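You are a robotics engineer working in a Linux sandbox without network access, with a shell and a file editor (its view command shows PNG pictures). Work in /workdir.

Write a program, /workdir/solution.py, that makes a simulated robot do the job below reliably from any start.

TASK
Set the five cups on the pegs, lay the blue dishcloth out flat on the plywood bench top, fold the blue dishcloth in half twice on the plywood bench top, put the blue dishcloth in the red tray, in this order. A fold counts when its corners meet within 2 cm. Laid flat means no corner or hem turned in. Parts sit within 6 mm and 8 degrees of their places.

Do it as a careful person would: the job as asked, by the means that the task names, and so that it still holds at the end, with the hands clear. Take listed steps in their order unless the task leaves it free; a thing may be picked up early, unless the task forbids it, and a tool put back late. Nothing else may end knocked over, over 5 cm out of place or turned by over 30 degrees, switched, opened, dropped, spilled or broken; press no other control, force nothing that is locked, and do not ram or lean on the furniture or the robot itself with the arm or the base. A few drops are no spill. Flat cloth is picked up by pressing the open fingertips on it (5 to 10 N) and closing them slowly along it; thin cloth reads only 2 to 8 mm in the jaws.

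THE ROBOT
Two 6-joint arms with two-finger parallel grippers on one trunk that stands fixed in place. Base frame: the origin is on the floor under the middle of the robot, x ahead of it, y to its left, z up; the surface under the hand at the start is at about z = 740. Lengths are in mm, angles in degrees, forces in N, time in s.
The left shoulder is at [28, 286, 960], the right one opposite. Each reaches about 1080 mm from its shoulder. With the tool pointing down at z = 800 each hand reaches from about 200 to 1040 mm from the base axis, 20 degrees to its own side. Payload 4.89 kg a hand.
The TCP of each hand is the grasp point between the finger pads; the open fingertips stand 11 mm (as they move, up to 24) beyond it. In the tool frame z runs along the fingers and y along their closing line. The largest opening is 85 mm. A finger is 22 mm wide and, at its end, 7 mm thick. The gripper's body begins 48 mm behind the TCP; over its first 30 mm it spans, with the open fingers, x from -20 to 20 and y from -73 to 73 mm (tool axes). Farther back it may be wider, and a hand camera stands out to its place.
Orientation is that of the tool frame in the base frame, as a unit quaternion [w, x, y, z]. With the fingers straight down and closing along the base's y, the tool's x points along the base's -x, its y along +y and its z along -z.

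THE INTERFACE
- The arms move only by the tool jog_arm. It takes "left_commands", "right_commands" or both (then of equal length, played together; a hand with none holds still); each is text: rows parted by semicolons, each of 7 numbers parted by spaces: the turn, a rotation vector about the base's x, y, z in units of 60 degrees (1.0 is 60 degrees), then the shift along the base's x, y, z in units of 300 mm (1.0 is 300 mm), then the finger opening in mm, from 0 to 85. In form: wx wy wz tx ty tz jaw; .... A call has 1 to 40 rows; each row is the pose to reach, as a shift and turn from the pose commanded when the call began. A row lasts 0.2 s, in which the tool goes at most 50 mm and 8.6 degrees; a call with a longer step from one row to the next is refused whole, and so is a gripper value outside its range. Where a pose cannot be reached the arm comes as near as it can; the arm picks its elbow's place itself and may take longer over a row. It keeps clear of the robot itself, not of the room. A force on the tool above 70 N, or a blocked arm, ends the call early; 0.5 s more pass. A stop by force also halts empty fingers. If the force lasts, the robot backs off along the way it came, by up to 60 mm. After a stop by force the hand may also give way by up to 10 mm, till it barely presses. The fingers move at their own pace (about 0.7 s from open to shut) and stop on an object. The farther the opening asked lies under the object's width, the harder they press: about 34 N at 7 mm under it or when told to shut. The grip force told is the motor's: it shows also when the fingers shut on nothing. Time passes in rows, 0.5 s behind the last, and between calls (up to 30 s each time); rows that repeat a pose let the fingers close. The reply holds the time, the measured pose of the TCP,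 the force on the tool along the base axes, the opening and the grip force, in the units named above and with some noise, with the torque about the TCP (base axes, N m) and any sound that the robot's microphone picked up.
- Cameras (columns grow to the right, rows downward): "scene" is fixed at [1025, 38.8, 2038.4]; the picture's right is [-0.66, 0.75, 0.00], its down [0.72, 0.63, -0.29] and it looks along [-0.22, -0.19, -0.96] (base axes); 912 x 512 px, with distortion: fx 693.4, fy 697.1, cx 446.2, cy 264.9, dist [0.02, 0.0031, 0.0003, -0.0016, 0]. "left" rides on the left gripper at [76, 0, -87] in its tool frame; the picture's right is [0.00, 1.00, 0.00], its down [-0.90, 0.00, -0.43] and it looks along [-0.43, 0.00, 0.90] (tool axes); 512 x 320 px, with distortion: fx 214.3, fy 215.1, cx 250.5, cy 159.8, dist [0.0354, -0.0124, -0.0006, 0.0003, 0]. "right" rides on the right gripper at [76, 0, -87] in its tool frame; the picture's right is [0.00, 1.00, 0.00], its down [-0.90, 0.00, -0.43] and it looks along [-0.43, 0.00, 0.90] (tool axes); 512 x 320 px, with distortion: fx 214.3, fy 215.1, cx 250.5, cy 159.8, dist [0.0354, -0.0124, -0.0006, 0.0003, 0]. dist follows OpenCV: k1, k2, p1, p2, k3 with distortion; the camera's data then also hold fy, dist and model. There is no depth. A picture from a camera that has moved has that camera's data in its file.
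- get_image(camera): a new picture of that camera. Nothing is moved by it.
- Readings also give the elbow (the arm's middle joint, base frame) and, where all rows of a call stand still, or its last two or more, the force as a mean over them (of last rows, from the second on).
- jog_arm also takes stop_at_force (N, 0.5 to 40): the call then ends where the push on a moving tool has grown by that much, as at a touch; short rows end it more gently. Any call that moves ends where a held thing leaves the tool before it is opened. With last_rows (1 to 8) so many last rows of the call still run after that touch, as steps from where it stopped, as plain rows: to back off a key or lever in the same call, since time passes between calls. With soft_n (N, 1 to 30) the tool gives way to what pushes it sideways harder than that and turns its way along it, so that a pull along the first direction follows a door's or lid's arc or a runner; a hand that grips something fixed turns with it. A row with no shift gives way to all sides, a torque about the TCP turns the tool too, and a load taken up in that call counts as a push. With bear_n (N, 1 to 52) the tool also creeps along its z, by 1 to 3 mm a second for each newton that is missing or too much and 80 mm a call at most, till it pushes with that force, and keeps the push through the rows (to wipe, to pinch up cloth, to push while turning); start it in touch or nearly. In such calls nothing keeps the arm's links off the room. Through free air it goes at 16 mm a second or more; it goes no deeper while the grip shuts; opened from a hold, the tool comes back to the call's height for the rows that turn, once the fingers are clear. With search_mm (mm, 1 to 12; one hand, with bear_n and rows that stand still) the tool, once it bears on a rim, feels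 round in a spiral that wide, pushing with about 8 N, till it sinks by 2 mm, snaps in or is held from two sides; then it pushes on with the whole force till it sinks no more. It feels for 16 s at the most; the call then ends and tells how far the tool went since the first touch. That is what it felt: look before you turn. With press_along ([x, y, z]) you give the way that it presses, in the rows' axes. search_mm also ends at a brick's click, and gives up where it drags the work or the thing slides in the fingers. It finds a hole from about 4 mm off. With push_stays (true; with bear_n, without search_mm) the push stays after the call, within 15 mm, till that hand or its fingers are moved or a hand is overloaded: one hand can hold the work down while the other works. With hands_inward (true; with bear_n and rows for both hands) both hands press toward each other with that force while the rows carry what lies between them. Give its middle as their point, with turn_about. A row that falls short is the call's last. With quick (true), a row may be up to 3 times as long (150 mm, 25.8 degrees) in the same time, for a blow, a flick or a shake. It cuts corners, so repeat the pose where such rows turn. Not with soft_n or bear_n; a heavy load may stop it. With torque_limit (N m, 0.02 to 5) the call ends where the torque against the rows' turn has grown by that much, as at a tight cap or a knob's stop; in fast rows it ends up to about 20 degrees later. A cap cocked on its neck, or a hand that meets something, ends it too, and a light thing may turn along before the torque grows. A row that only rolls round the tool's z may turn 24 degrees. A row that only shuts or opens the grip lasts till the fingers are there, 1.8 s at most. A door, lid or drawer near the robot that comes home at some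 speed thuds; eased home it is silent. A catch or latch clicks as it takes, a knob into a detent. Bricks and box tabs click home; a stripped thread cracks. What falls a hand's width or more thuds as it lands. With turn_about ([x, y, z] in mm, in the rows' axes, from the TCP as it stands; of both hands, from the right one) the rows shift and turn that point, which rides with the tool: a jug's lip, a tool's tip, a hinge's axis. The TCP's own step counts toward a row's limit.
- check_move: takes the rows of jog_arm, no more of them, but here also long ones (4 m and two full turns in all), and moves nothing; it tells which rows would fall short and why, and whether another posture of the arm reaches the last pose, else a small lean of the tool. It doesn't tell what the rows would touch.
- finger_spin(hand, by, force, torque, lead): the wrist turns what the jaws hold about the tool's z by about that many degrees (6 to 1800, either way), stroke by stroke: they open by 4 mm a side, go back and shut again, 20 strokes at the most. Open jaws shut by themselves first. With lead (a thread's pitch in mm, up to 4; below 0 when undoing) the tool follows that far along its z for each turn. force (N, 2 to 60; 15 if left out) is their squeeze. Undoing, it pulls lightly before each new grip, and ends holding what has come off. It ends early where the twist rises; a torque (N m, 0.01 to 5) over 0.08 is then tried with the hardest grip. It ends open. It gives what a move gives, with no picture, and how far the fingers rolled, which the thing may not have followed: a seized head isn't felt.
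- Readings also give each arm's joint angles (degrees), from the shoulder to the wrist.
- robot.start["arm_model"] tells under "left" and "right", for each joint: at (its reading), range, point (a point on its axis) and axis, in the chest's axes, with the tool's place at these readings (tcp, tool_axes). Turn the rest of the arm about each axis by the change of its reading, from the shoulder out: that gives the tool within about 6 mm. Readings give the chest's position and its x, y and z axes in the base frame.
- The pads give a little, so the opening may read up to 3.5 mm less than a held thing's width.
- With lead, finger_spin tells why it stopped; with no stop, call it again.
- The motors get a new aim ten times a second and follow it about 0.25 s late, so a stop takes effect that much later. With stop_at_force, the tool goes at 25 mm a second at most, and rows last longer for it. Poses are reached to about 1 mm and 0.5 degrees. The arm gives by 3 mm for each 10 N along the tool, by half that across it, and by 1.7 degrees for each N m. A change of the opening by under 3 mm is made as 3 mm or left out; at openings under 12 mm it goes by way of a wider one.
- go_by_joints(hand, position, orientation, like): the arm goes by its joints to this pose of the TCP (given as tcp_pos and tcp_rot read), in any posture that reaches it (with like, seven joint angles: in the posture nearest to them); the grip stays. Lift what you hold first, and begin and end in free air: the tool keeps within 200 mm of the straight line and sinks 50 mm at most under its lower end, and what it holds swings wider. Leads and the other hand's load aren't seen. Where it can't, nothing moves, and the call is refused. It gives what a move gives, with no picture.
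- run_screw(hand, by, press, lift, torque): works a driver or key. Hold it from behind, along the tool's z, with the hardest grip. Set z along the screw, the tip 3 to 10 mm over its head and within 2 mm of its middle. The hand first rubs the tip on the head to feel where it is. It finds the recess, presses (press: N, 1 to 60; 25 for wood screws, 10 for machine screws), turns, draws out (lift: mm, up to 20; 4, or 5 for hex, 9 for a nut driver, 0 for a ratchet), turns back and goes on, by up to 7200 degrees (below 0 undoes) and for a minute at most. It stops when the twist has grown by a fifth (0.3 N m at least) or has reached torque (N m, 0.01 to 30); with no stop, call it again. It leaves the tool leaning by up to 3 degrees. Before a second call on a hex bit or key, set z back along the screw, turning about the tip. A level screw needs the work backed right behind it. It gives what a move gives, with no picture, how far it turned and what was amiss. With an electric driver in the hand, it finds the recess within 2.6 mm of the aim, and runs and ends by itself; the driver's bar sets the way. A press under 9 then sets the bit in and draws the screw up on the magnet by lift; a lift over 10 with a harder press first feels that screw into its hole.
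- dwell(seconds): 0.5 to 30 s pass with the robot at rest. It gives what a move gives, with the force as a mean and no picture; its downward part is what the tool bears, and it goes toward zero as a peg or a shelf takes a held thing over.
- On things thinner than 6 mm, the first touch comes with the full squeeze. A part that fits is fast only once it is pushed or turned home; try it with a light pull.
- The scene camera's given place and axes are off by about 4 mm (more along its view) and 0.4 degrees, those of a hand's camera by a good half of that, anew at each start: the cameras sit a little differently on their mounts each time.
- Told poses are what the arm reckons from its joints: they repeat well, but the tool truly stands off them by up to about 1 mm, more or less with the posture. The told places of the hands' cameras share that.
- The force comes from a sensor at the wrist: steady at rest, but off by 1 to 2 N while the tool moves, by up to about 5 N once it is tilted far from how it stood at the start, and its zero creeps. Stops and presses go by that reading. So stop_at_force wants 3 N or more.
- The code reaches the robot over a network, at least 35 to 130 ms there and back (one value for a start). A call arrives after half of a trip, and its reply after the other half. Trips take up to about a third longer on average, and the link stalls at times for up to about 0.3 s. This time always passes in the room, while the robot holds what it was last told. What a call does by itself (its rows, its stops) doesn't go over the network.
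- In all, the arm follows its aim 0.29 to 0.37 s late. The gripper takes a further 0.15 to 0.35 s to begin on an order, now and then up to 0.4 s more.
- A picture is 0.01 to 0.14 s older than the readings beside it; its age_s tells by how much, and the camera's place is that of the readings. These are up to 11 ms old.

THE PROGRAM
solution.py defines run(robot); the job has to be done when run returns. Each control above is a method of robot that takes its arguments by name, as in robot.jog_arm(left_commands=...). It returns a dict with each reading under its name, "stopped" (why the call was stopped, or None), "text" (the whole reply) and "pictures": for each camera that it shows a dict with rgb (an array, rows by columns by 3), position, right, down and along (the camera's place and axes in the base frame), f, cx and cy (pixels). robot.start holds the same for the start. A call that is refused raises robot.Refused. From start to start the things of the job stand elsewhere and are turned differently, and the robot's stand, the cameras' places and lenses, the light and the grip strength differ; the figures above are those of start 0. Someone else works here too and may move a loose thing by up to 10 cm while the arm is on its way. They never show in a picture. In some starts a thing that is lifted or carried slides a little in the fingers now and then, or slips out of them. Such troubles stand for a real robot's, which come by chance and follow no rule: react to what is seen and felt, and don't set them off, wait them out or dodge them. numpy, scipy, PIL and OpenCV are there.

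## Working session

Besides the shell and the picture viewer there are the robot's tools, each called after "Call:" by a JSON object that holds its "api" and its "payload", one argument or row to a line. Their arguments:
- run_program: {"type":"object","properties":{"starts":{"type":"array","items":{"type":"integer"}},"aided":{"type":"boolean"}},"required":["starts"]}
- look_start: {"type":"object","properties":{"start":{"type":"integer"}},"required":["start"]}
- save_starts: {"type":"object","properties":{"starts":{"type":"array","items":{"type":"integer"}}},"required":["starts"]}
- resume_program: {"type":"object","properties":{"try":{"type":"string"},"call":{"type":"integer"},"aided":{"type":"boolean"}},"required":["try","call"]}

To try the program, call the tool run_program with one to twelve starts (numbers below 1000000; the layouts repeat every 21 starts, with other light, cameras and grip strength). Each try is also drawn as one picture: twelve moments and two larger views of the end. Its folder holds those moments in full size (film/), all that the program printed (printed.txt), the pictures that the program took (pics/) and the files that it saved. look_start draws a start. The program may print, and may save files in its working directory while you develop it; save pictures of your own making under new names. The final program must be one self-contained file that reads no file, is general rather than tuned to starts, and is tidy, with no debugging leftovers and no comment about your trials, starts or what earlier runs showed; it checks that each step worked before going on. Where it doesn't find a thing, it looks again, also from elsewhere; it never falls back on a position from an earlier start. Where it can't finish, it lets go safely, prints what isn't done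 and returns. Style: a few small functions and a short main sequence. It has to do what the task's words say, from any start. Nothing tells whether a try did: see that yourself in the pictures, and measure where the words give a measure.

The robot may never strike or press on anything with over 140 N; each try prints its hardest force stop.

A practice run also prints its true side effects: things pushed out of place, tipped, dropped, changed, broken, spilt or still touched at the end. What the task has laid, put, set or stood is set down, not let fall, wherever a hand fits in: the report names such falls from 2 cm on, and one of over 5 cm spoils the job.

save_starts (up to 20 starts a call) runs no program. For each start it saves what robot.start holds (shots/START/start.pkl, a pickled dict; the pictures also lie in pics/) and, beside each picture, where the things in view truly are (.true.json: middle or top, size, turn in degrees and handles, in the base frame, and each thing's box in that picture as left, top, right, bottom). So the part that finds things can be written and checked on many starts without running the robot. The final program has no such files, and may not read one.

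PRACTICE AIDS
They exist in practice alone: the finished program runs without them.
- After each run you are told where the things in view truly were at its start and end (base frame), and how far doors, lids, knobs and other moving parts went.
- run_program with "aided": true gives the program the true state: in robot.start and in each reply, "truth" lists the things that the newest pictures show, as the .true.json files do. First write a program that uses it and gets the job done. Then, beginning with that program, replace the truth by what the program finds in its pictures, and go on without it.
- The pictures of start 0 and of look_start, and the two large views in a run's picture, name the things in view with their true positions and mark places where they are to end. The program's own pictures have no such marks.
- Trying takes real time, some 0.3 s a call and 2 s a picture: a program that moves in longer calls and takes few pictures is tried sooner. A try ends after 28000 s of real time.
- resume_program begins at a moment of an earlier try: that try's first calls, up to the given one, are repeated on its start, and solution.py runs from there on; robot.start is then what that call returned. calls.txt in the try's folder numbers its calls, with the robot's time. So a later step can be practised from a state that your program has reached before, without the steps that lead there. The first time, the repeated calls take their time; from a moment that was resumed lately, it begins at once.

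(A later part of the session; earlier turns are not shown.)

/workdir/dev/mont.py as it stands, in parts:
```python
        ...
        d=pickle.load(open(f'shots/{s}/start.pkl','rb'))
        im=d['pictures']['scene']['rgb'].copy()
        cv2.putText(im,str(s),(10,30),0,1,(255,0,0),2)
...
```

View /workdir/dev/m0.png

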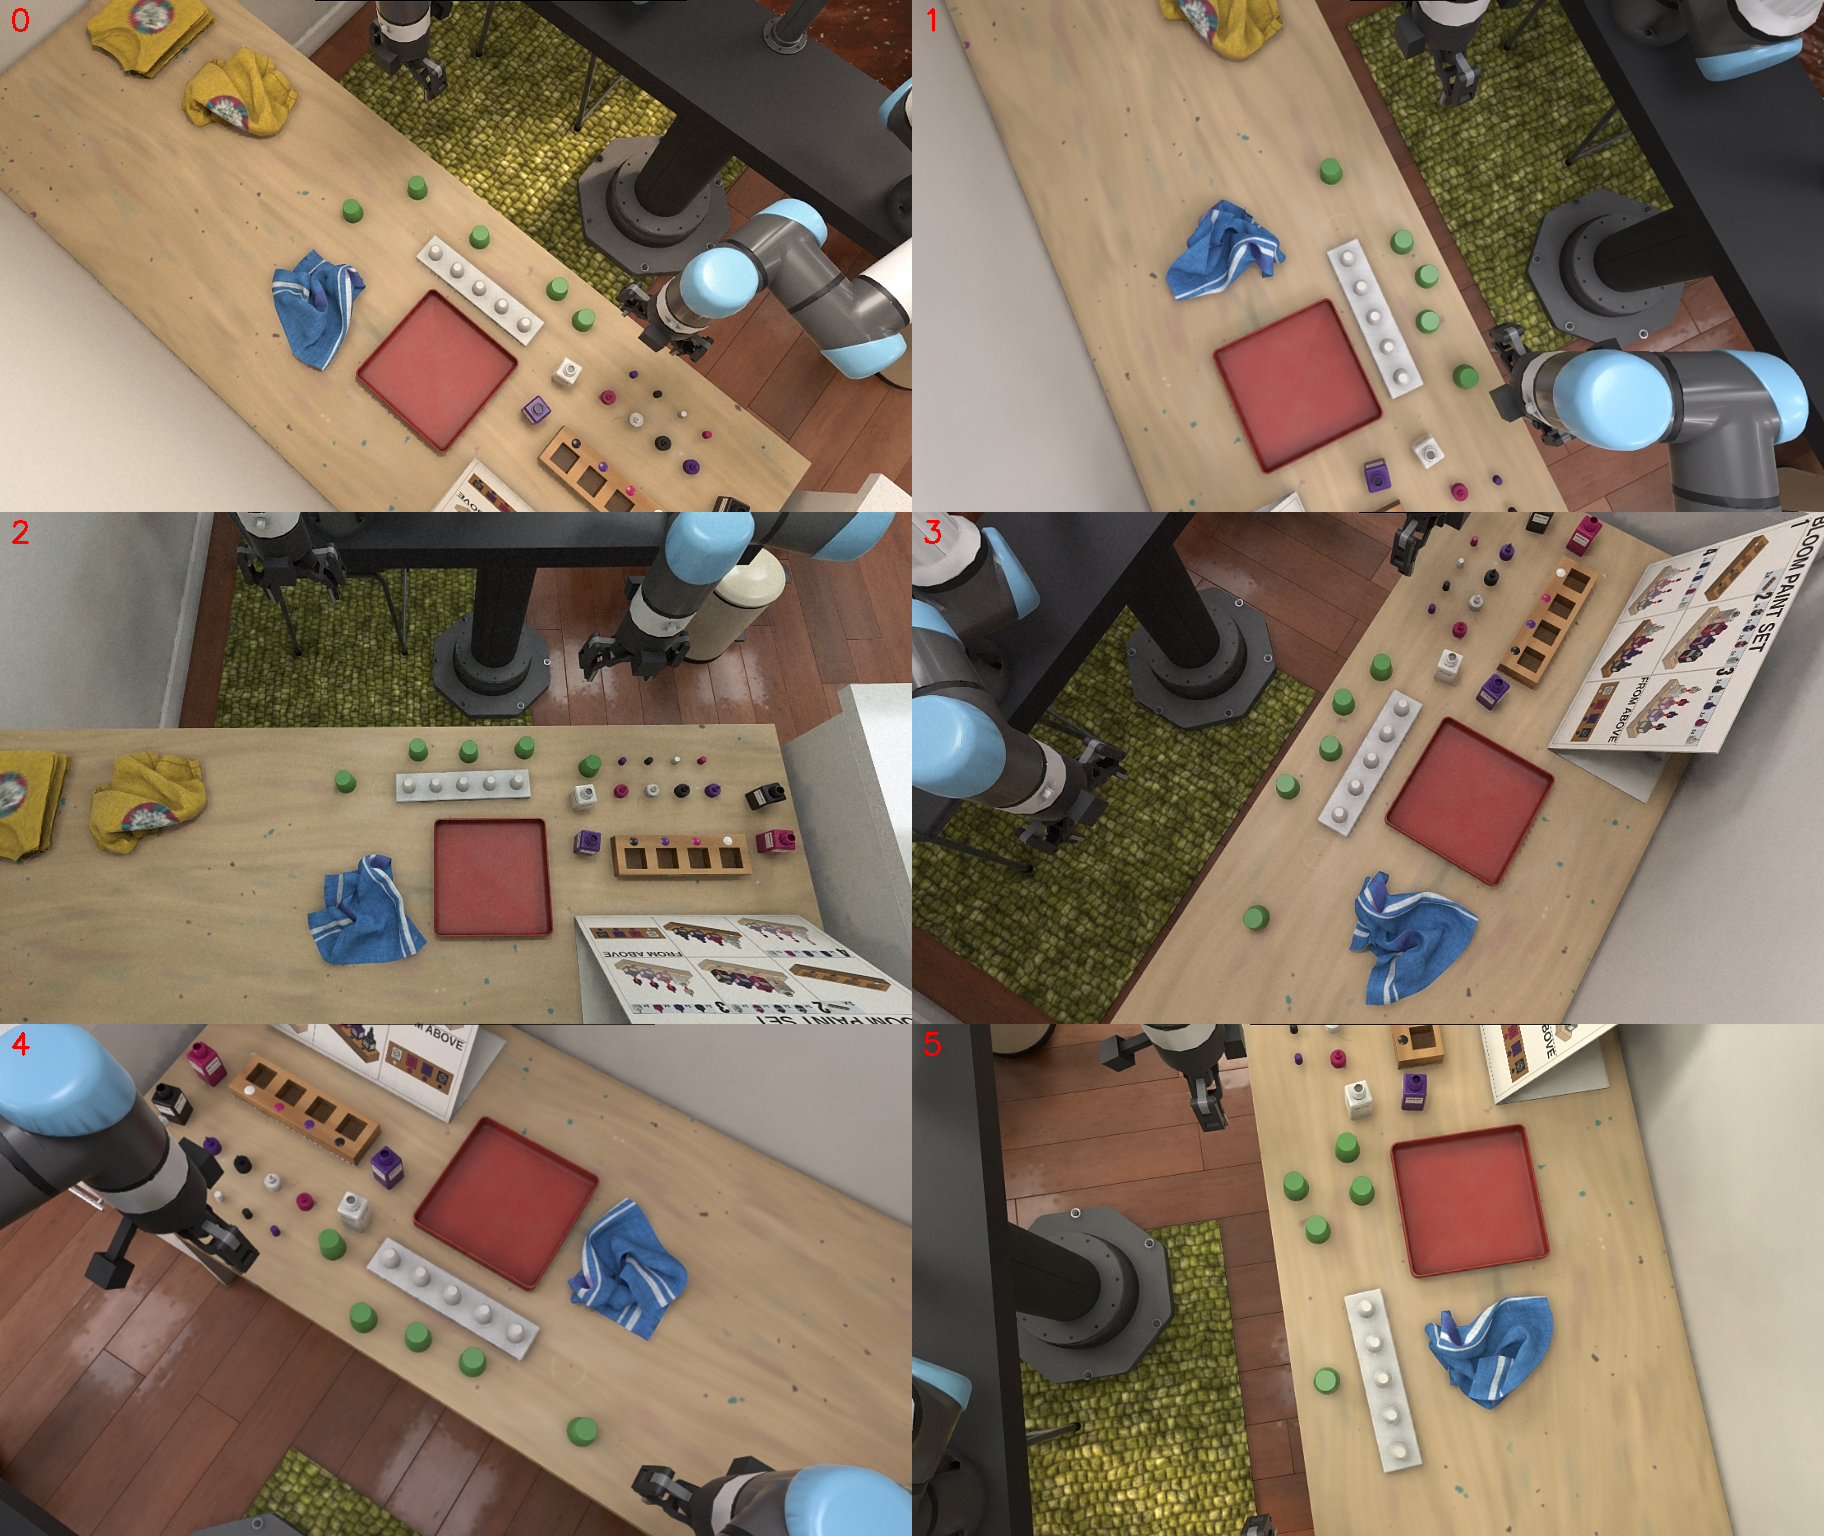

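View /workdir/dev/m1.png

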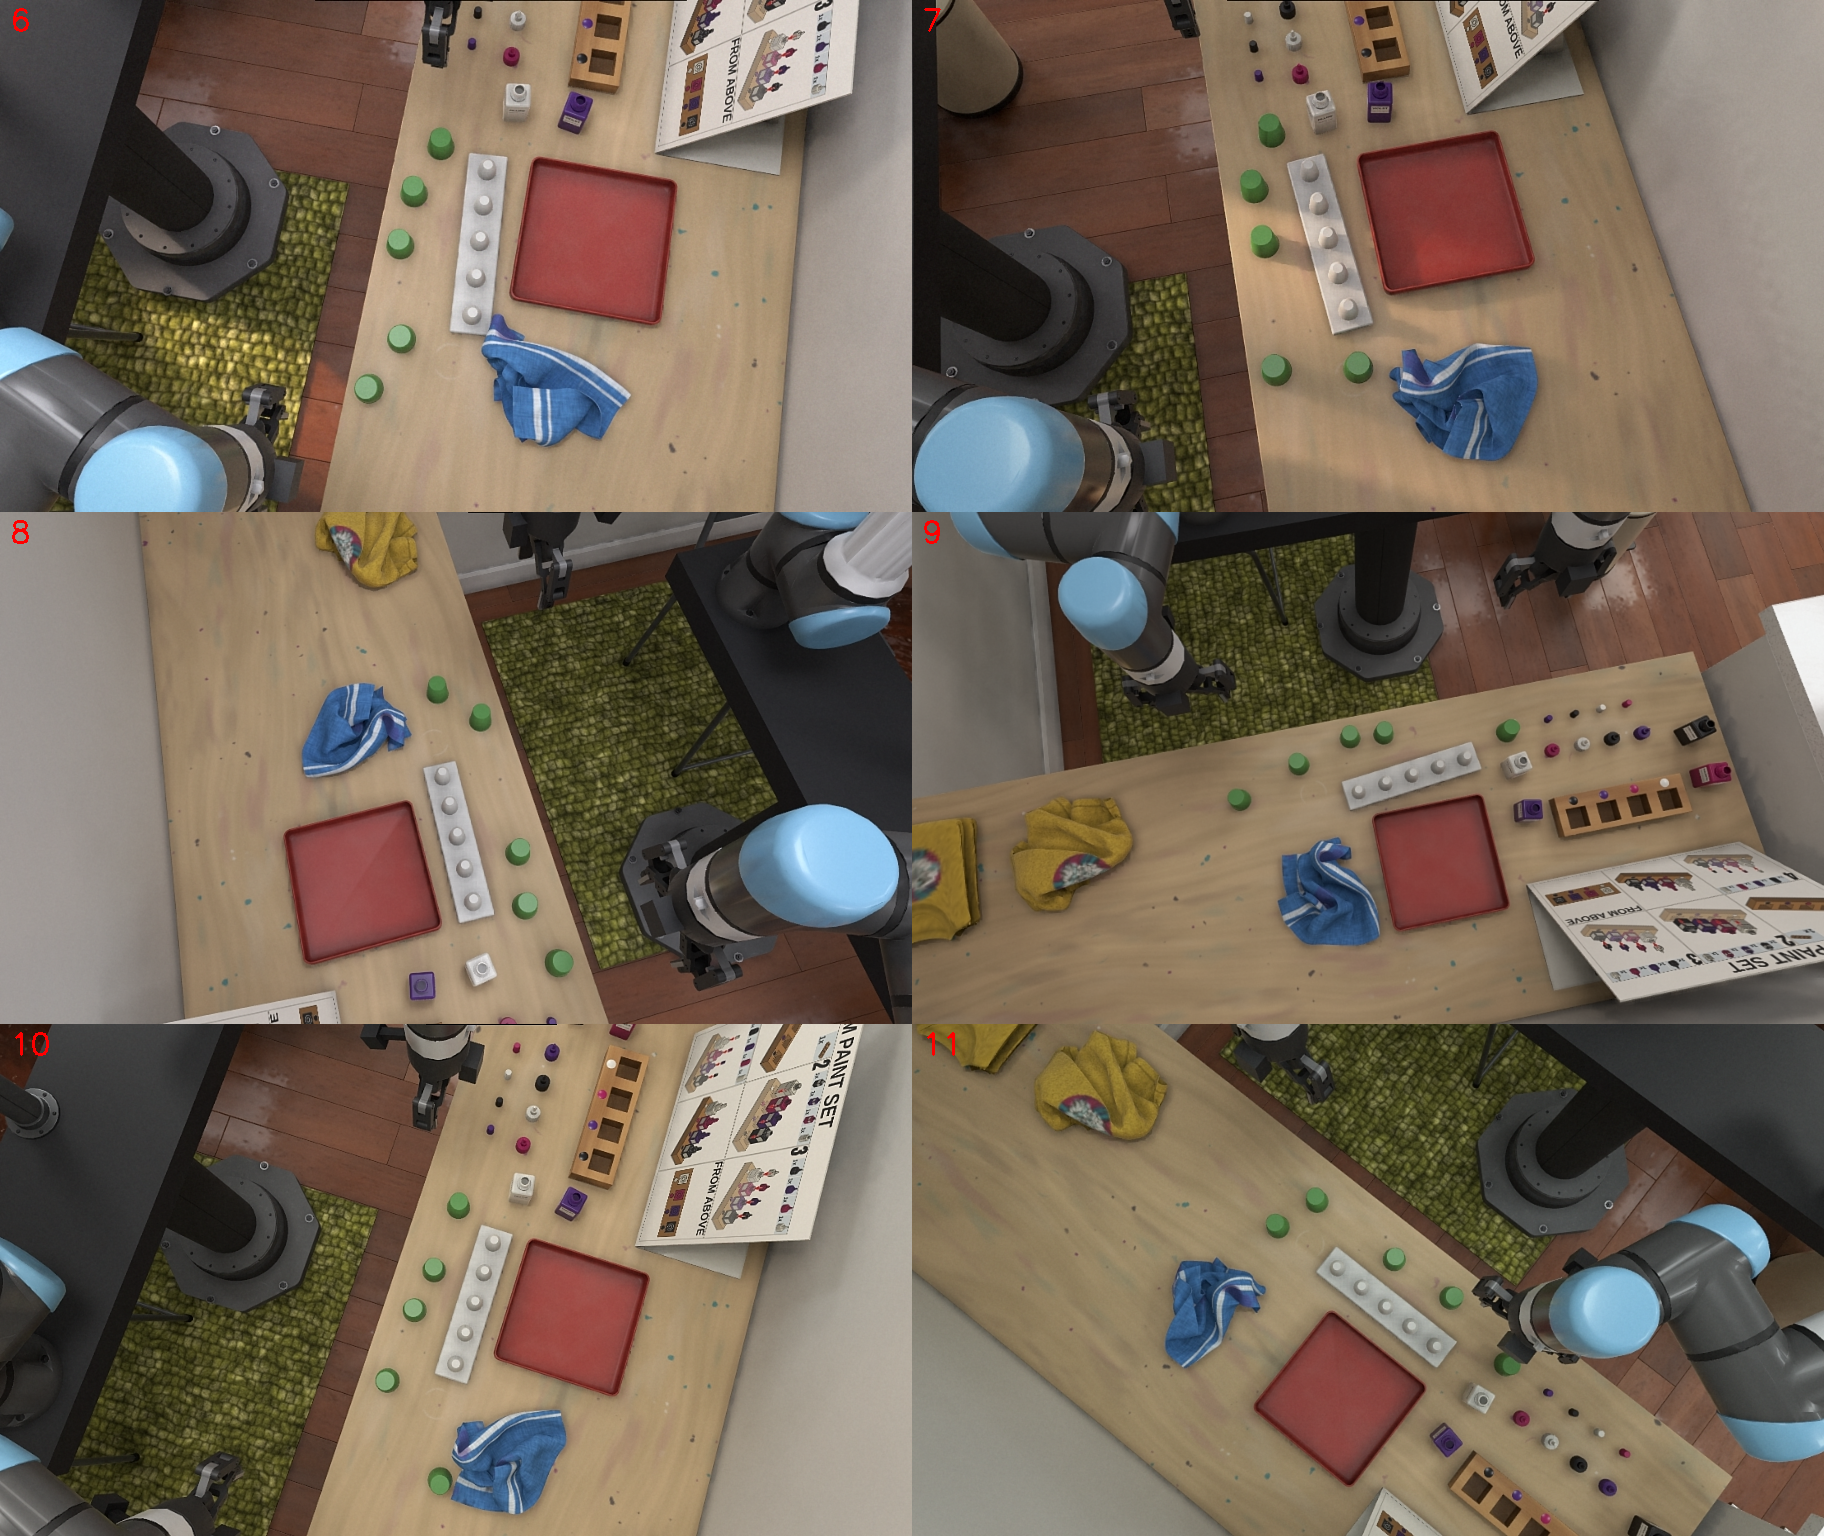

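View /workdir/dev/m2.png

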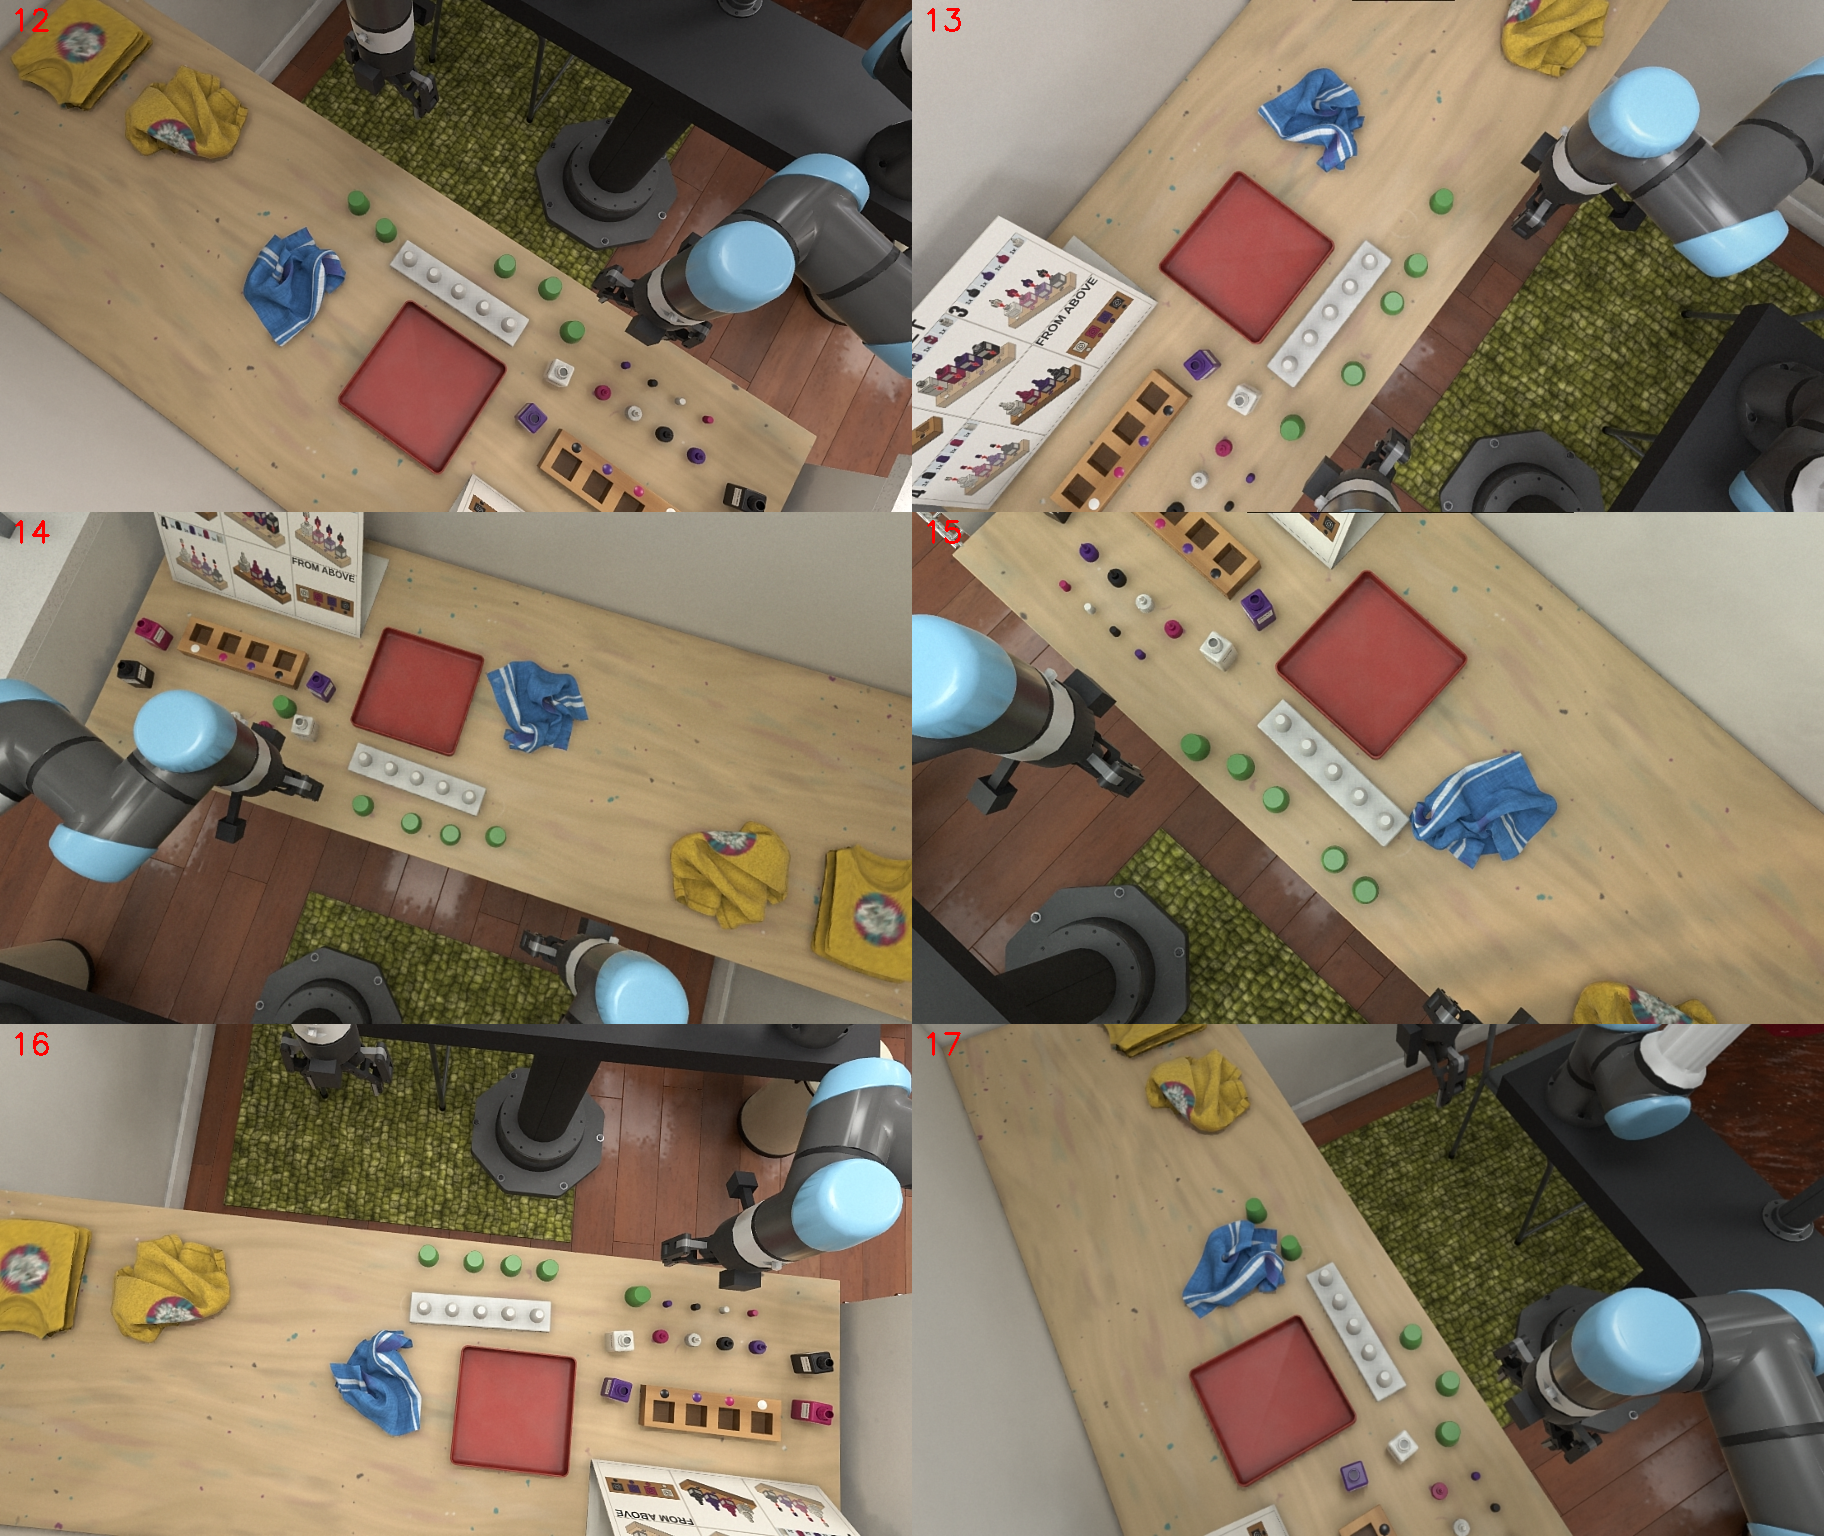

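```bash
cd /workdir; which gcc g++ cc clang tcc; cat > dev/geo.py <<'E'
import numpy as np,cv2,pickle,json
def K(p): return np.array([[p['f'],0,p['cx']],[0,p.get('fy',p['f']),p['cy']],[0,0,1.]])
def project(p,X):
    X=np.asarray(X,float); d=X-np.array(p['position'])
    z=d@np.array(p['along']); x=d@np.array(p['right'])/z; y=d@np.array(p['down'])/z
    k1,k2,p1,p2,k3=p['dist']; r=x*x+y*y; g=1+r*(k1+r*(k2+r*k3))
    return np.stack([p['cx']+p['f']*(x*g+2*p1*x*y+p2*(r+2*x*x)),p['cy']+p['fy']*(y*g+p1*(r+2*y*y)+2*p2*x*y)],-1)
def ortho(p,x0,x1,y0,y1,z=740,res=1.):
    # rows: x descending (far at top), cols: y descending (left at left)
    xs=np.arange(x1,x0,-res); ys=np.arange(y1,y0,-res)
    X,Y=np.meshgrid(xs,ys,indexing='ij')
    uv=project(p,np.stack([X,Y,np.full_like(X,z)],-1)).astype(np.float32)
    return cv2.remap(np.ascontiguousarray(p['rgb']),uv[...,0],uv[...,1],cv2.INTER_CUBIC)
def load(s): return pickle.load(open(f'/workdir/shots/{s}/start.pkl','rb'))
def truth(s): return json.load(open(f'/workdir/shots/{s}/pics/000_scene.true.json'))['things']
def loadpic(f):
    p=json.load(open(f[:-4]+'.json')); p['rgb']=cv2.imread(f)[:,:,::-1].copy(); return p
E
cat > dev/z.py <<'E'
from geo import *
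ims=[]
for s in range(21):
    d=load(s); t=[a for a in truth(s) if 'dishcloth' in a['name']][0]
    c=t['centre']; r=0.9
    im=ortho(d['pictures']['scene'],c[0]-130,c[0]+130,c[1]-130,c[1]+130,750,r)
    m=(im[...,2].astype(int)-im[...,0]>-5)
    print(s,m.sum()*r*r, np.sqrt(m.sum()*r*r/t['lies_open']))
    for i,q in enumerate(t['own_corners']):
        cv2.putText(im,str(i),(int((c[1]+130-q[1])/r)-4,int((c[0]+130-q[0])/r)+4),0,.45,(255,0,0),1)
    cv2.putText(im,str(s),(5,20),0,.6,(0,0,0),2)
    ims.append(im)
m=np.vstack([np.hstack(ims[i:i+5]) for i in (0,5,10)])
cv2.imwrite('z.png',m[:,:,::-1])
E
cd dev; python3 z.py
```

```text
0 25809.840000000004 283.9995598588139
1 20918.25 295.22766638646857
2 29636.280000000006 295.23808936477815
3 28617.3 299.0469235755486
4 24755.22 292.16917631092934
5 21976.92 290.7346133239305
6 25011.99 310.1611863829218
7 23217.840000000004 287.95981862554567
8 25135.92 305.11637124218686
9 27148.77 291.2729068245105
10 26775.36 298.74939330482334
11 20668.77 293.4618799776216
12 25177.23 289.69656539213577
13 21460.95 287.30143644718413
14 27451.710000000003 284.1484181363883
15 27070.2 300.38974682901545
16 22343.850000000002 293.15164099043454
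17 27286.47 306.7430127355291
18 37213.020000000004 312.9360957128468
19 25956.45 289.36220186984986
20 22706.73 295.52254892491186which: no gcc in (/usr/local/sbin:/usr/local/bin:/usr/sbin:/usr/bin:/sbin:/bin)
which: no g++ in (/usr/local/sbin:/usr/local/bin:/usr/sbin:/usr/bin:/sbin:/bin)
which: no cc in (/usr/local/sbin:/usr/local/bin:/usr/sbin:/usr/bin:/sbin:/bin)
which: no clang in (/usr/local/sbin:/usr/local/bin:/usr/sbin:/usr/bin:/sbin:/bin)
which: no tcc in (/usr/local/sbin:/usr/local/bin:/usr/sbin:/usr/bin:/sbin:/bin)
```

View /workdir/dev/z.png

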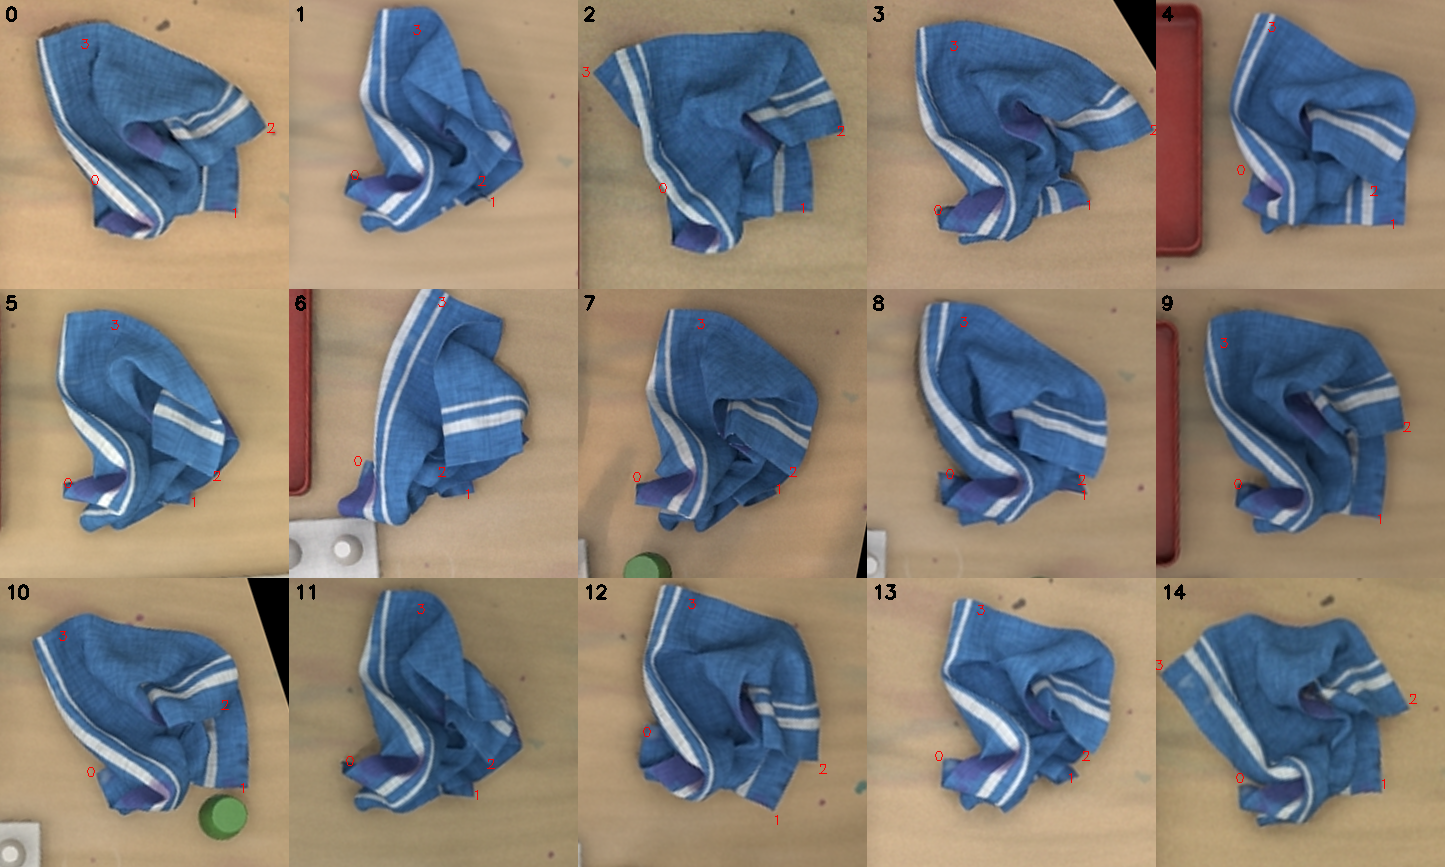

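```bash
cd /workdir/dev; cat > kin.py <<'E'
from geo import *
from scipy.spatial.transform import Rotation as Rot
from scipy.optimize import least_squares
M=load(0)['arm_model']
J=[0,1,3,4,5,6]
def fk(h,q):
    m=M[h]; R=np.eye(3); t=np.zeros(3); pts=[]
    for j,a in zip(J,q):
        p=np.array(m['point'][j]); r=Rot.from_rotvec(np.array(m['axis'][j])*np.radians(a-m['at'][j])).as_matrix()
        pts.append(R@p+t+[0,0,960])
        t=t+R@(p-r@p); R=R@r
    return R@np.array(m['tcp'])+t+[0,0,960], R@np.array(m['tool_axes']).T, pts
def ik(h,p,R,q0=None):
    m=M[h]; q0=np.array([m['at'][j] for j in J]) if q0 is None else q0
    lo=[m['range'][j][0] for j in J]; hi=[m['range'][j][1] for j in J]
    def f(q):
        a,B,_=fk(h,q); return np.r_[a-p,300*Rot.from_matrix(B@R.T).as_rotvec()]
    r=least_squares(f,q0,bounds=(lo,hi)); return r.x,np.linalg.norm(r.fun)
DOWN=np.diag([-1.,1,-1])
def tilt(az,deg):
    a=np.radians(az); return Rot.from_rotvec(np.radians(deg)*np.array([np.sin(a),-np.cos(a),0])).as_matrix()
if __name__=='__main__':
    for h,b in(('left',420),('right',-420)):
      for z in (750,850,1050):
        for tl in (0,20,30,45,60,90):
            az=-40 if h=='left' else 0
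            lo,hi=500,1400
            for _ in range(8):
                r=(lo+hi)/2; p=np.array([60+r*np.cos(np.radians(az)),b+r*np.sin(np.radians(az)),z])
                R=tilt(az,tl)@Rot.from_euler('z',az,degrees=True).as_matrix()@DOWN
                q,e=ik(h,p,R)
                if e<1: lo=r;qq=q
                else: hi=r
            print(h,z,tl,round(lo),qq.round())
E
python3 kin.py
```

```text
left 750 0 925 [32. 85.  5. 90. 90. -8.]
left 750 20 1003 [ 32.  89.   5. 113.  87.  -8.]
left 750 30 1031 [ 32.  89.   9. 128.  86.  -7.]
left 750 45 1062 [ 31.  97.   2. 143.  84.  -6.]
left 750 60 1066 [ 31.  98.   9. 167.  82.  -5.]
left 750 90 1010 [ 30. 111.   2. 203.  80.  -0.]
left 850 0 915 [32. 78.  6. 84. 90. -8.]
left 850 20 999 [ 32.  83.   2. 105.  87.  -8.]
left 850 30 1031 [ 32.  82.   9. 121.  86.  -7.]
left 850 45 1070 [ 31.  90.   2. 136.  84.  -6.]
left 850 60 1084 [ 31.  94.   3. 156.  82.  -4.]
left 850 90 1041 [ 30. 102.   7. 198.  80.  -0.]
left 1050 0 855 [31. 62.  8. 70. 90. -9.]
left 1050 20 954 [31. 69.  2. 91. 87. -8.]
left 1050 30 996 [ 31.  71.   3. 103.  86.  -8.]
left 1050 45 1045 [ 31.  73.   8. 125.  84.  -6.]
left 1050 60 1077 [ 31.  78.   6. 144.  82.  -4.]
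left 1050 90 1070 [ 31.  89.   3. 182.  81.  -0.]
right 750 0 925 [-8. 86.  5. 90. 90. -8.]
right 750 20 1003 [ -8.  89.   5. 113.  87.  -8.]
right 750 30 1031 [ -8.  89.   9. 128.  86.  -7.]
right 750 45 1062 [ -9.  97.   2. 143.  84.  -6.]
right 750 60 1066 [ -9.  98.   9. 167.  82.  -5.]
right 750 90 1010 [-10. 111.   2. 203.  80.  -0.]
right 850 0 915 [-8. 78.  6. 84. 90. -8.]
right 850 20 999 [ -8.  83.   2. 105.  87.  -8.]
right 850 30 1031 [ -8.  82.   9. 121.  86.  -7.]
right 850 45 1070 [ -9.  90.   2. 136.  84.  -6.]
right 850 60 1084 [ -9.  94.   3. 156.  82.  -4.]
right 850 90 1041 [-10. 102.   7. 198.  80.   0.]
right 1050 0 855 [-9. 62.  7. 70. 90. -9.]
right 1050 20 954 [-9. 69.  2. 91. 87. -8.]
right 1050 30 996 [ -9.  71.   2. 103.  86.  -8.]
right 1050 45 1045 [ -9.  73.   8. 125.  84.  -6.]
right 1050 60 1077 [ -9.  78.   6. 144.  82.  -4.]
right 1050 90 1070 [ -9.  89.   3. 182.  81.   0.]
```

```bash
cd /workdir/dev; cat > z2.py <<'E'
from geo import *
ims=[]
for s in (16,2,0,39):
    d=load(s); r=2
    im=ortho(d['pictures']['scene'],500,1250,-1100,600,740,r)
    for x in range(500,1250,100): cv2.line(im,(0,(1250-x)//r),(2000,(1250-x)//r),(255,255,255),1); cv2.putText(im,str(x),(0,(1250-x)//r),0,.4,(255,0,0))
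    for y in range(-1100,600,100): cv2.line(im,((600-y)//r,0),((600-y)//r,2000),(255,255,255),1); cv2.putText(im,str(y),((600-y)//r,12),0,.4,(255,0,0))
    ims.append(im)
cv2.imwrite('z.png',np.vstack([np.hstack(ims[:2]),np.hstack(ims[2:])])[:,:,::-1])
E
python3 z2.py
cat > lib0.py <<'E'
import time, json
import numpy as np, cv2
from scipy.spatial.transform import Rotation as Rot
DOWN=np.diag([-1.,1,-1])
BASE={'left':np.array([60.,420]),'right':np.array([60.,-420])}
def rz(d): return Rot.from_euler('z',d,degrees=True).as_matrix()
def tilt(az,deg):
    a=np.radians(az); return Rot.from_rotvec(np.radians(deg)*np.array([np.sin(a),-np.cos(a),0])).as_matrix()
def ori(yaw=0,az=0,deg=0): return tilt(az,deg)@rz(yaw)@DOWN
class Rig:
    def __init__(s,robot):
        s.r=robot; s.last=robot.start; s.t0=time.time()
        s.jaw={h:(s.last[h+'_finger_gap'] if s.last[h+'_finger_gap']>9 else 0) for h in BASE}
    def pos(s,h): return np.array(s.last[h+'_tcp_pos'])
    def rot(s,h):
        w,x,y,z=s.last[h+'_tcp_rot']; return Rot.from_quat([x,y,z,w]).as_matrix()
    def log(s,h,tag=''):
        l=s.last
        print(f"{tag:8s} t={l['time']:.1f} rt={time.time()-s.t0:.0f} {h} {l[h+'_tcp_pos']} F={l[h+'_wrist_force']} gap={l[h+'_finger_gap']} g={l[h+'_gripper_force']} stop={l['stopped']}",flush=True)
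    def rows(s,h,rows,**kw):
        for i in range(0,len(rows),40):
            p0,R0=s.pos(h),s.rot(h)
            txt=';'.join(' '.join(f'{v:.5f}' for v in (*(Rot.from_matrix(R@R0.T).as_rotvec(degrees=True)/60),*((p-p0)/300),j)) for p,R,j in rows[i:i+40])
            s.last=s.r.jog_arm(**{h+'_commands':txt},**kw); s.jaw[h]=rows[min(i+39,len(rows)-1)][2]
            if s.last['stopped']: break
        return s.last
    def path(s,h,way,step=40,**kw):
        p,R,j=s.pos(h),s.rot(h),s.jaw[h]; rows=[]
        for w in way:
            p1=np.array(w[0],float) if w[0] is not None else p
            R1=w[1] if len(w)>1 and w[1] is not None else R
            j=w[2] if len(w)>2 and w[2] is not None else j
            st=w[3] if len(w)>3 else step
            v=Rot.from_matrix(R1@R.T).as_rotvec()
            n=int(max(1,np.ceil(np.linalg.norm(p1-p)/st),np.ceil(np.degrees(np.linalg.norm(v))/7.5)))
            rows+=[(p+(p1-p)*k/n,Rot.from_rotvec(v*k/n).as_matrix()@R,j) for k in range(1,n+1)]
            p,R=p1,R1
        return s.rows(h,rows,**kw)
    def pic(s,c):
        s.last=s.r.get_image(camera=c); return s.last['pictures'][c]
    def cloth(s,tag=''):
        s.pic('scene')
        for t in s.last.get('truth',[]):
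            if 'dishcloth' in t['name']:
                print(tag,'cloth',t['own_corners'],'open',t['lies_open'],'top',t['top_z'],flush=True); return np.array(t['own_corners'])
def pinch(g,h,xy,R,w=36,f=7):
    g.path(h,[((*xy,850),R,w),((*xy,772),R,w)]); g.log(h,'above')
    g.path(h,[((*xy,750),R,w,4)],stop_at_force=4); g.log(h,'touch')
    p=g.pos(h)
    g.rows(h,[(p,R,j) for j in list(np.arange(w,0,-4))+[0,0]],bear_n=f); g.log(h,'shut')
E
cat > e1.py <<'E'
def run(robot):
    g=Rig(robot); h='right'
    print(type(robot.start['truth']), str(robot.start['truth'])[:300])
    c=g.cloth('start')
    xy=c[2,:2]+[-15,22]
    pinch(g,h,xy,ori(60))
    print(g.last['text'])
    g.pic('right')
    g.path(h,[((*xy,800),None,0,15)]); g.log(h,'lift'); g.cloth(); g.pic('right')
    g.path(h,[((880,-400,950),None,0,25),((760,-420,1200),ori(0),0,25)]); g.log(h,'hang'); g.cloth()
    g.path('left',[((600,-50,980),tilt(-70,70)@ori(-70))]); g.log('left'); g.pic('left'); g.cloth()
    g.path('left',[((550,150,1050),ori(0))])
    g.path(h,[((900,-600,1150),None,0,25),((900,-580,1100),None,0,25),((750,-420,860),None,0,20),((660,-320,772),None,0,15)]); g.log(h,'laid'); g.cloth()
    g.path(h,[(None,None,40),(None,None,40),((660,-320,900),None,40),((500,-450,1000),None,40)]); g.cloth(); g.log(h)
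E
cat lib0.py e1.py > ../solution.py
```

```text
(no output)
```

View /workdir/dev/z.png

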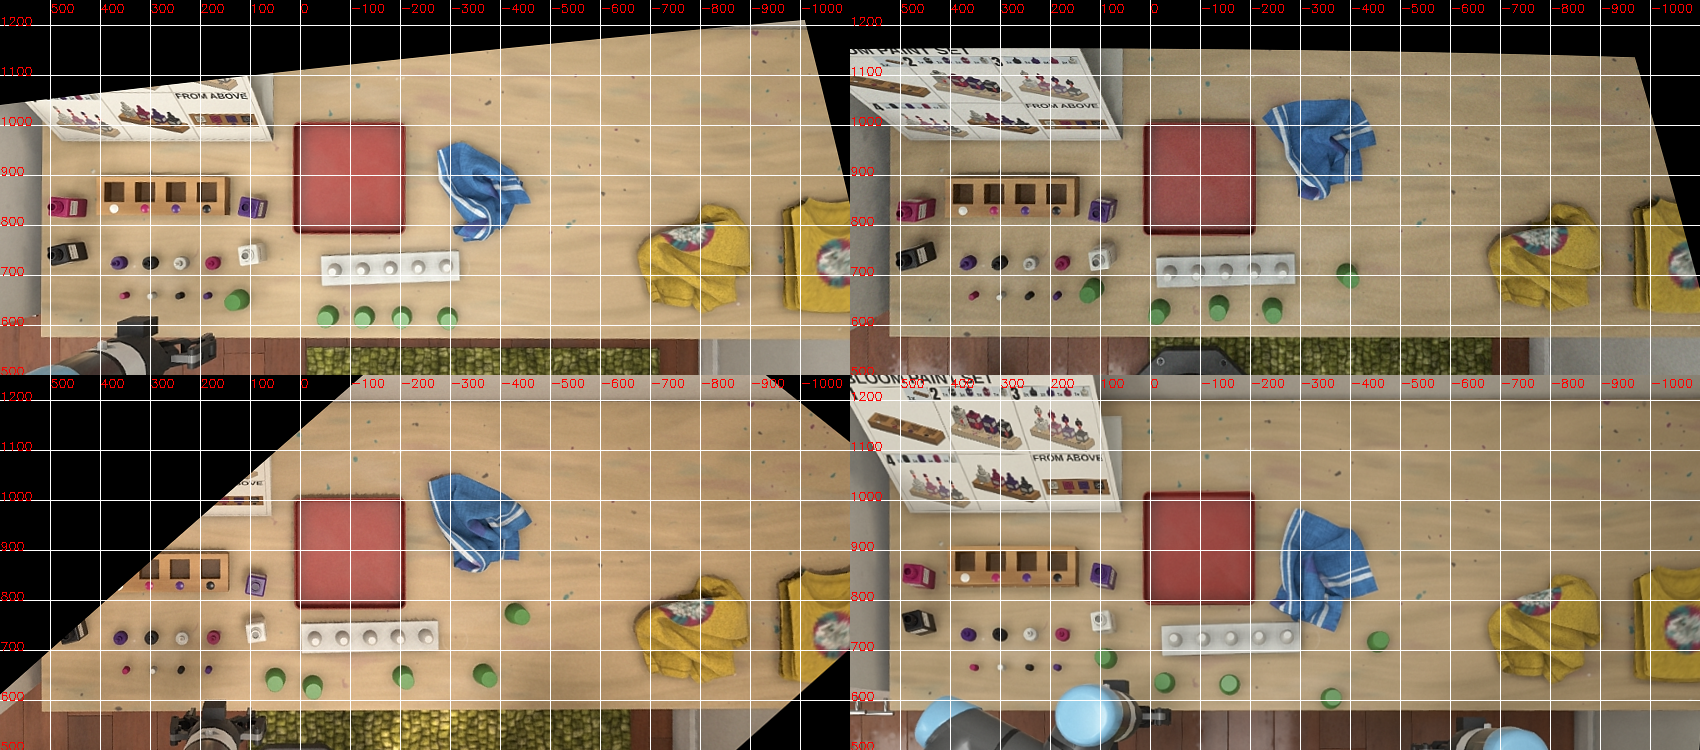

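Call:
{"api": "run_program", "payload": {
  "starts": [14],
  "aided": true
}}

```text
start 14: the program crashed; ended at 0 s after 1 calls; force stops 0; side effects: none; picture: runs/003_start14/film.png
truly, at the start (base frame, mm): cup drainer middle [723.0, -99.0, 761.0], turned -92.0 degrees; green dosing cup middle [780.0, 202.0, 760.0], turned -180.0 degrees; green dosing cup middle [640.0, -15.0, 760.0], turned 157.0 degrees; green dosing cup middle [636.0, -117.0, 760.0], turned 170.0 degrees; green dosing cup middle [638.0, -197.0, 760.0], turned -165.0 degrees; green dosing cup middle [663.0, -283.0, 760.0], turned -143.0 degrees; blue dishcloth middle [929.0, -295.0, 758.0], its own corners [[879.0, -240.0, 741.0], [873.0, -370.0, 742.0], [950.0, -396.0, 741.0], [980.0, -167.0, 741.0]], 34% lying open; plywood bench top top [888.0, -286.0, 740.0], turned -90.0 degrees; cloth tray top [896.0, -45.0, 744.0], turned -90.0 degrees; white squeeze bottle middle [748.0, 140.0, 778.0], turned -82.0 degrees; purple tip cap middle [663.0, 237.0, 748.0], turned -180.0 degrees; pink nozzle middle [728.0, 227.0, 757.0], turned -180.0 degrees; purple squeeze bottle middle [838.0, 140.0, 778.0], turned -101.0 degrees; black tip cap middle [663.0, 292.0, 748.0], turned -180.0 degrees; white nozzle middle [728.0, 289.0, 757.0], turned 180.0 degrees; white tip cap middle [663.0, 347.0, 748.0], turned -180.0 degrees
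truly, at the end (base frame, mm): cup drainer middle [723.0, -99.0, 761.0], turned -92.0 degrees; green dosing cup middle [780.0, 202.0, 760.0], turned -180.0 degrees; green dosing cup middle [640.0, -15.0, 760.0], turned 157.0 degrees; green dosing cup middle [636.0, -117.0, 760.0], turned 170.0 degrees; green dosing cup middle [638.0, -197.0, 760.0], turned -165.0 degrees; green dosing cup middle [663.0, -283.0, 760.0], turned -143.0 degrees; blue dishcloth middle [929.0, -295.0, 758.0], its own corners [[879.0, -240.0, 741.0], [873.0, -370.0, 742.0], [950.0, -396.0, 741.0], [980.0, -167.0, 741.0]], 34% lying open; plywood bench top top [888.0, -286.0, 740.0], turned -90.0 degrees; cloth tray top [896.0, -45.0, 744.0], turned -90.0 degrees; white squeeze bottle middle [748.0, 140.0, 778.0], turned -82.0 degrees; purple tip cap middle [663.0, 237.0, 748.0], turned -180.0 degrees; pink nozzle middle [728.0, 227.0, 757.0], turned -180.0 degrees; purple squeeze bottle middle [838.0, 140.0, 778.0], turned -101.0 degrees; black tip cap middle [663.0, 292.0, 748.0], turned -180.0 degrees; white nozzle middle [728.0, 289.0, 757.0], turned 180.0 degrees; white tip cap middle [663.0, 347.0, 748.0], turned -180.0 degrees
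<class 'list'> [{'name': 'cup drainer', 'centre': [723.0, -99.0, 761.0], 'size': [275.0, 60.0, 42.0], 'yaw': -92.0, 'tilt': 0, 'foot_top_z': [740.0, 782.0]}, {'name': 'green dosing cup', 'centre': [780.0, 202.0, 760.0], 'size': [42.0, 42.0, 40.0], 'yaw': -180.0, 'tilt': 0, 'foot_top_z': [740.0, 780.0]}, {'name': '
start cloth [[879.0, -240.0, 741.0], [873.0, -370.0, 742.0], [950.0, -396.0, 741.0], [980.0, -167.0, 741.0]] open 0.34 top 799.0
Traceback (most recent call last):
  File "solution.py", line 56, in run
    pinch(g,h,xy,ori(60))
    ~~~~~^^^^^^^^^^^^^^^^
  File "solution.py", line 47, in pinch
    g.path(h,[((*xy,850),R,w),((*xy,772),R,w)]); g.log(h,'above')
    ~~~~~~^^^^^^^^^^^^^^^^^^^^^^^^^^^^^^^^^^^^^
  File "solution.py", line 28, in path
    p,R,j=s.pos(h),s.rot(h),s.jaw[h]; rows=[]
          ~~~~~^^^
  File "solution.py", line 14, in pos
    def pos(s,h): return np.array(s.last[h+'_tcp_pos'])
                                  ~~~~~~^^^^^^^^^^^^^^
KeyError: 'right_tcp_pos'
```

```bash
cd /workdir/dev; python3 - <<'E'
s=open('lib0.py').read()
s=s.replace("s.last=s.r.get_image(camera=c); return s.last['pictures'][c]","s.im=s.r.get_image(camera=c); return s.im['pictures'][c]").replace("s.last.get('truth',[])","s.im.get('truth',[])")
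open('lib0.py','w').write(s)
E
sed -i '/type(robot.start/d' e1.py; sed -i "s/    print(g.last\['text'\])/    print(g.last['text'], list(g.last['pictures']), list(g.im))/" e1.py
cat lib0.py e1.py > ../solution.py
```

```text
(no output)
```

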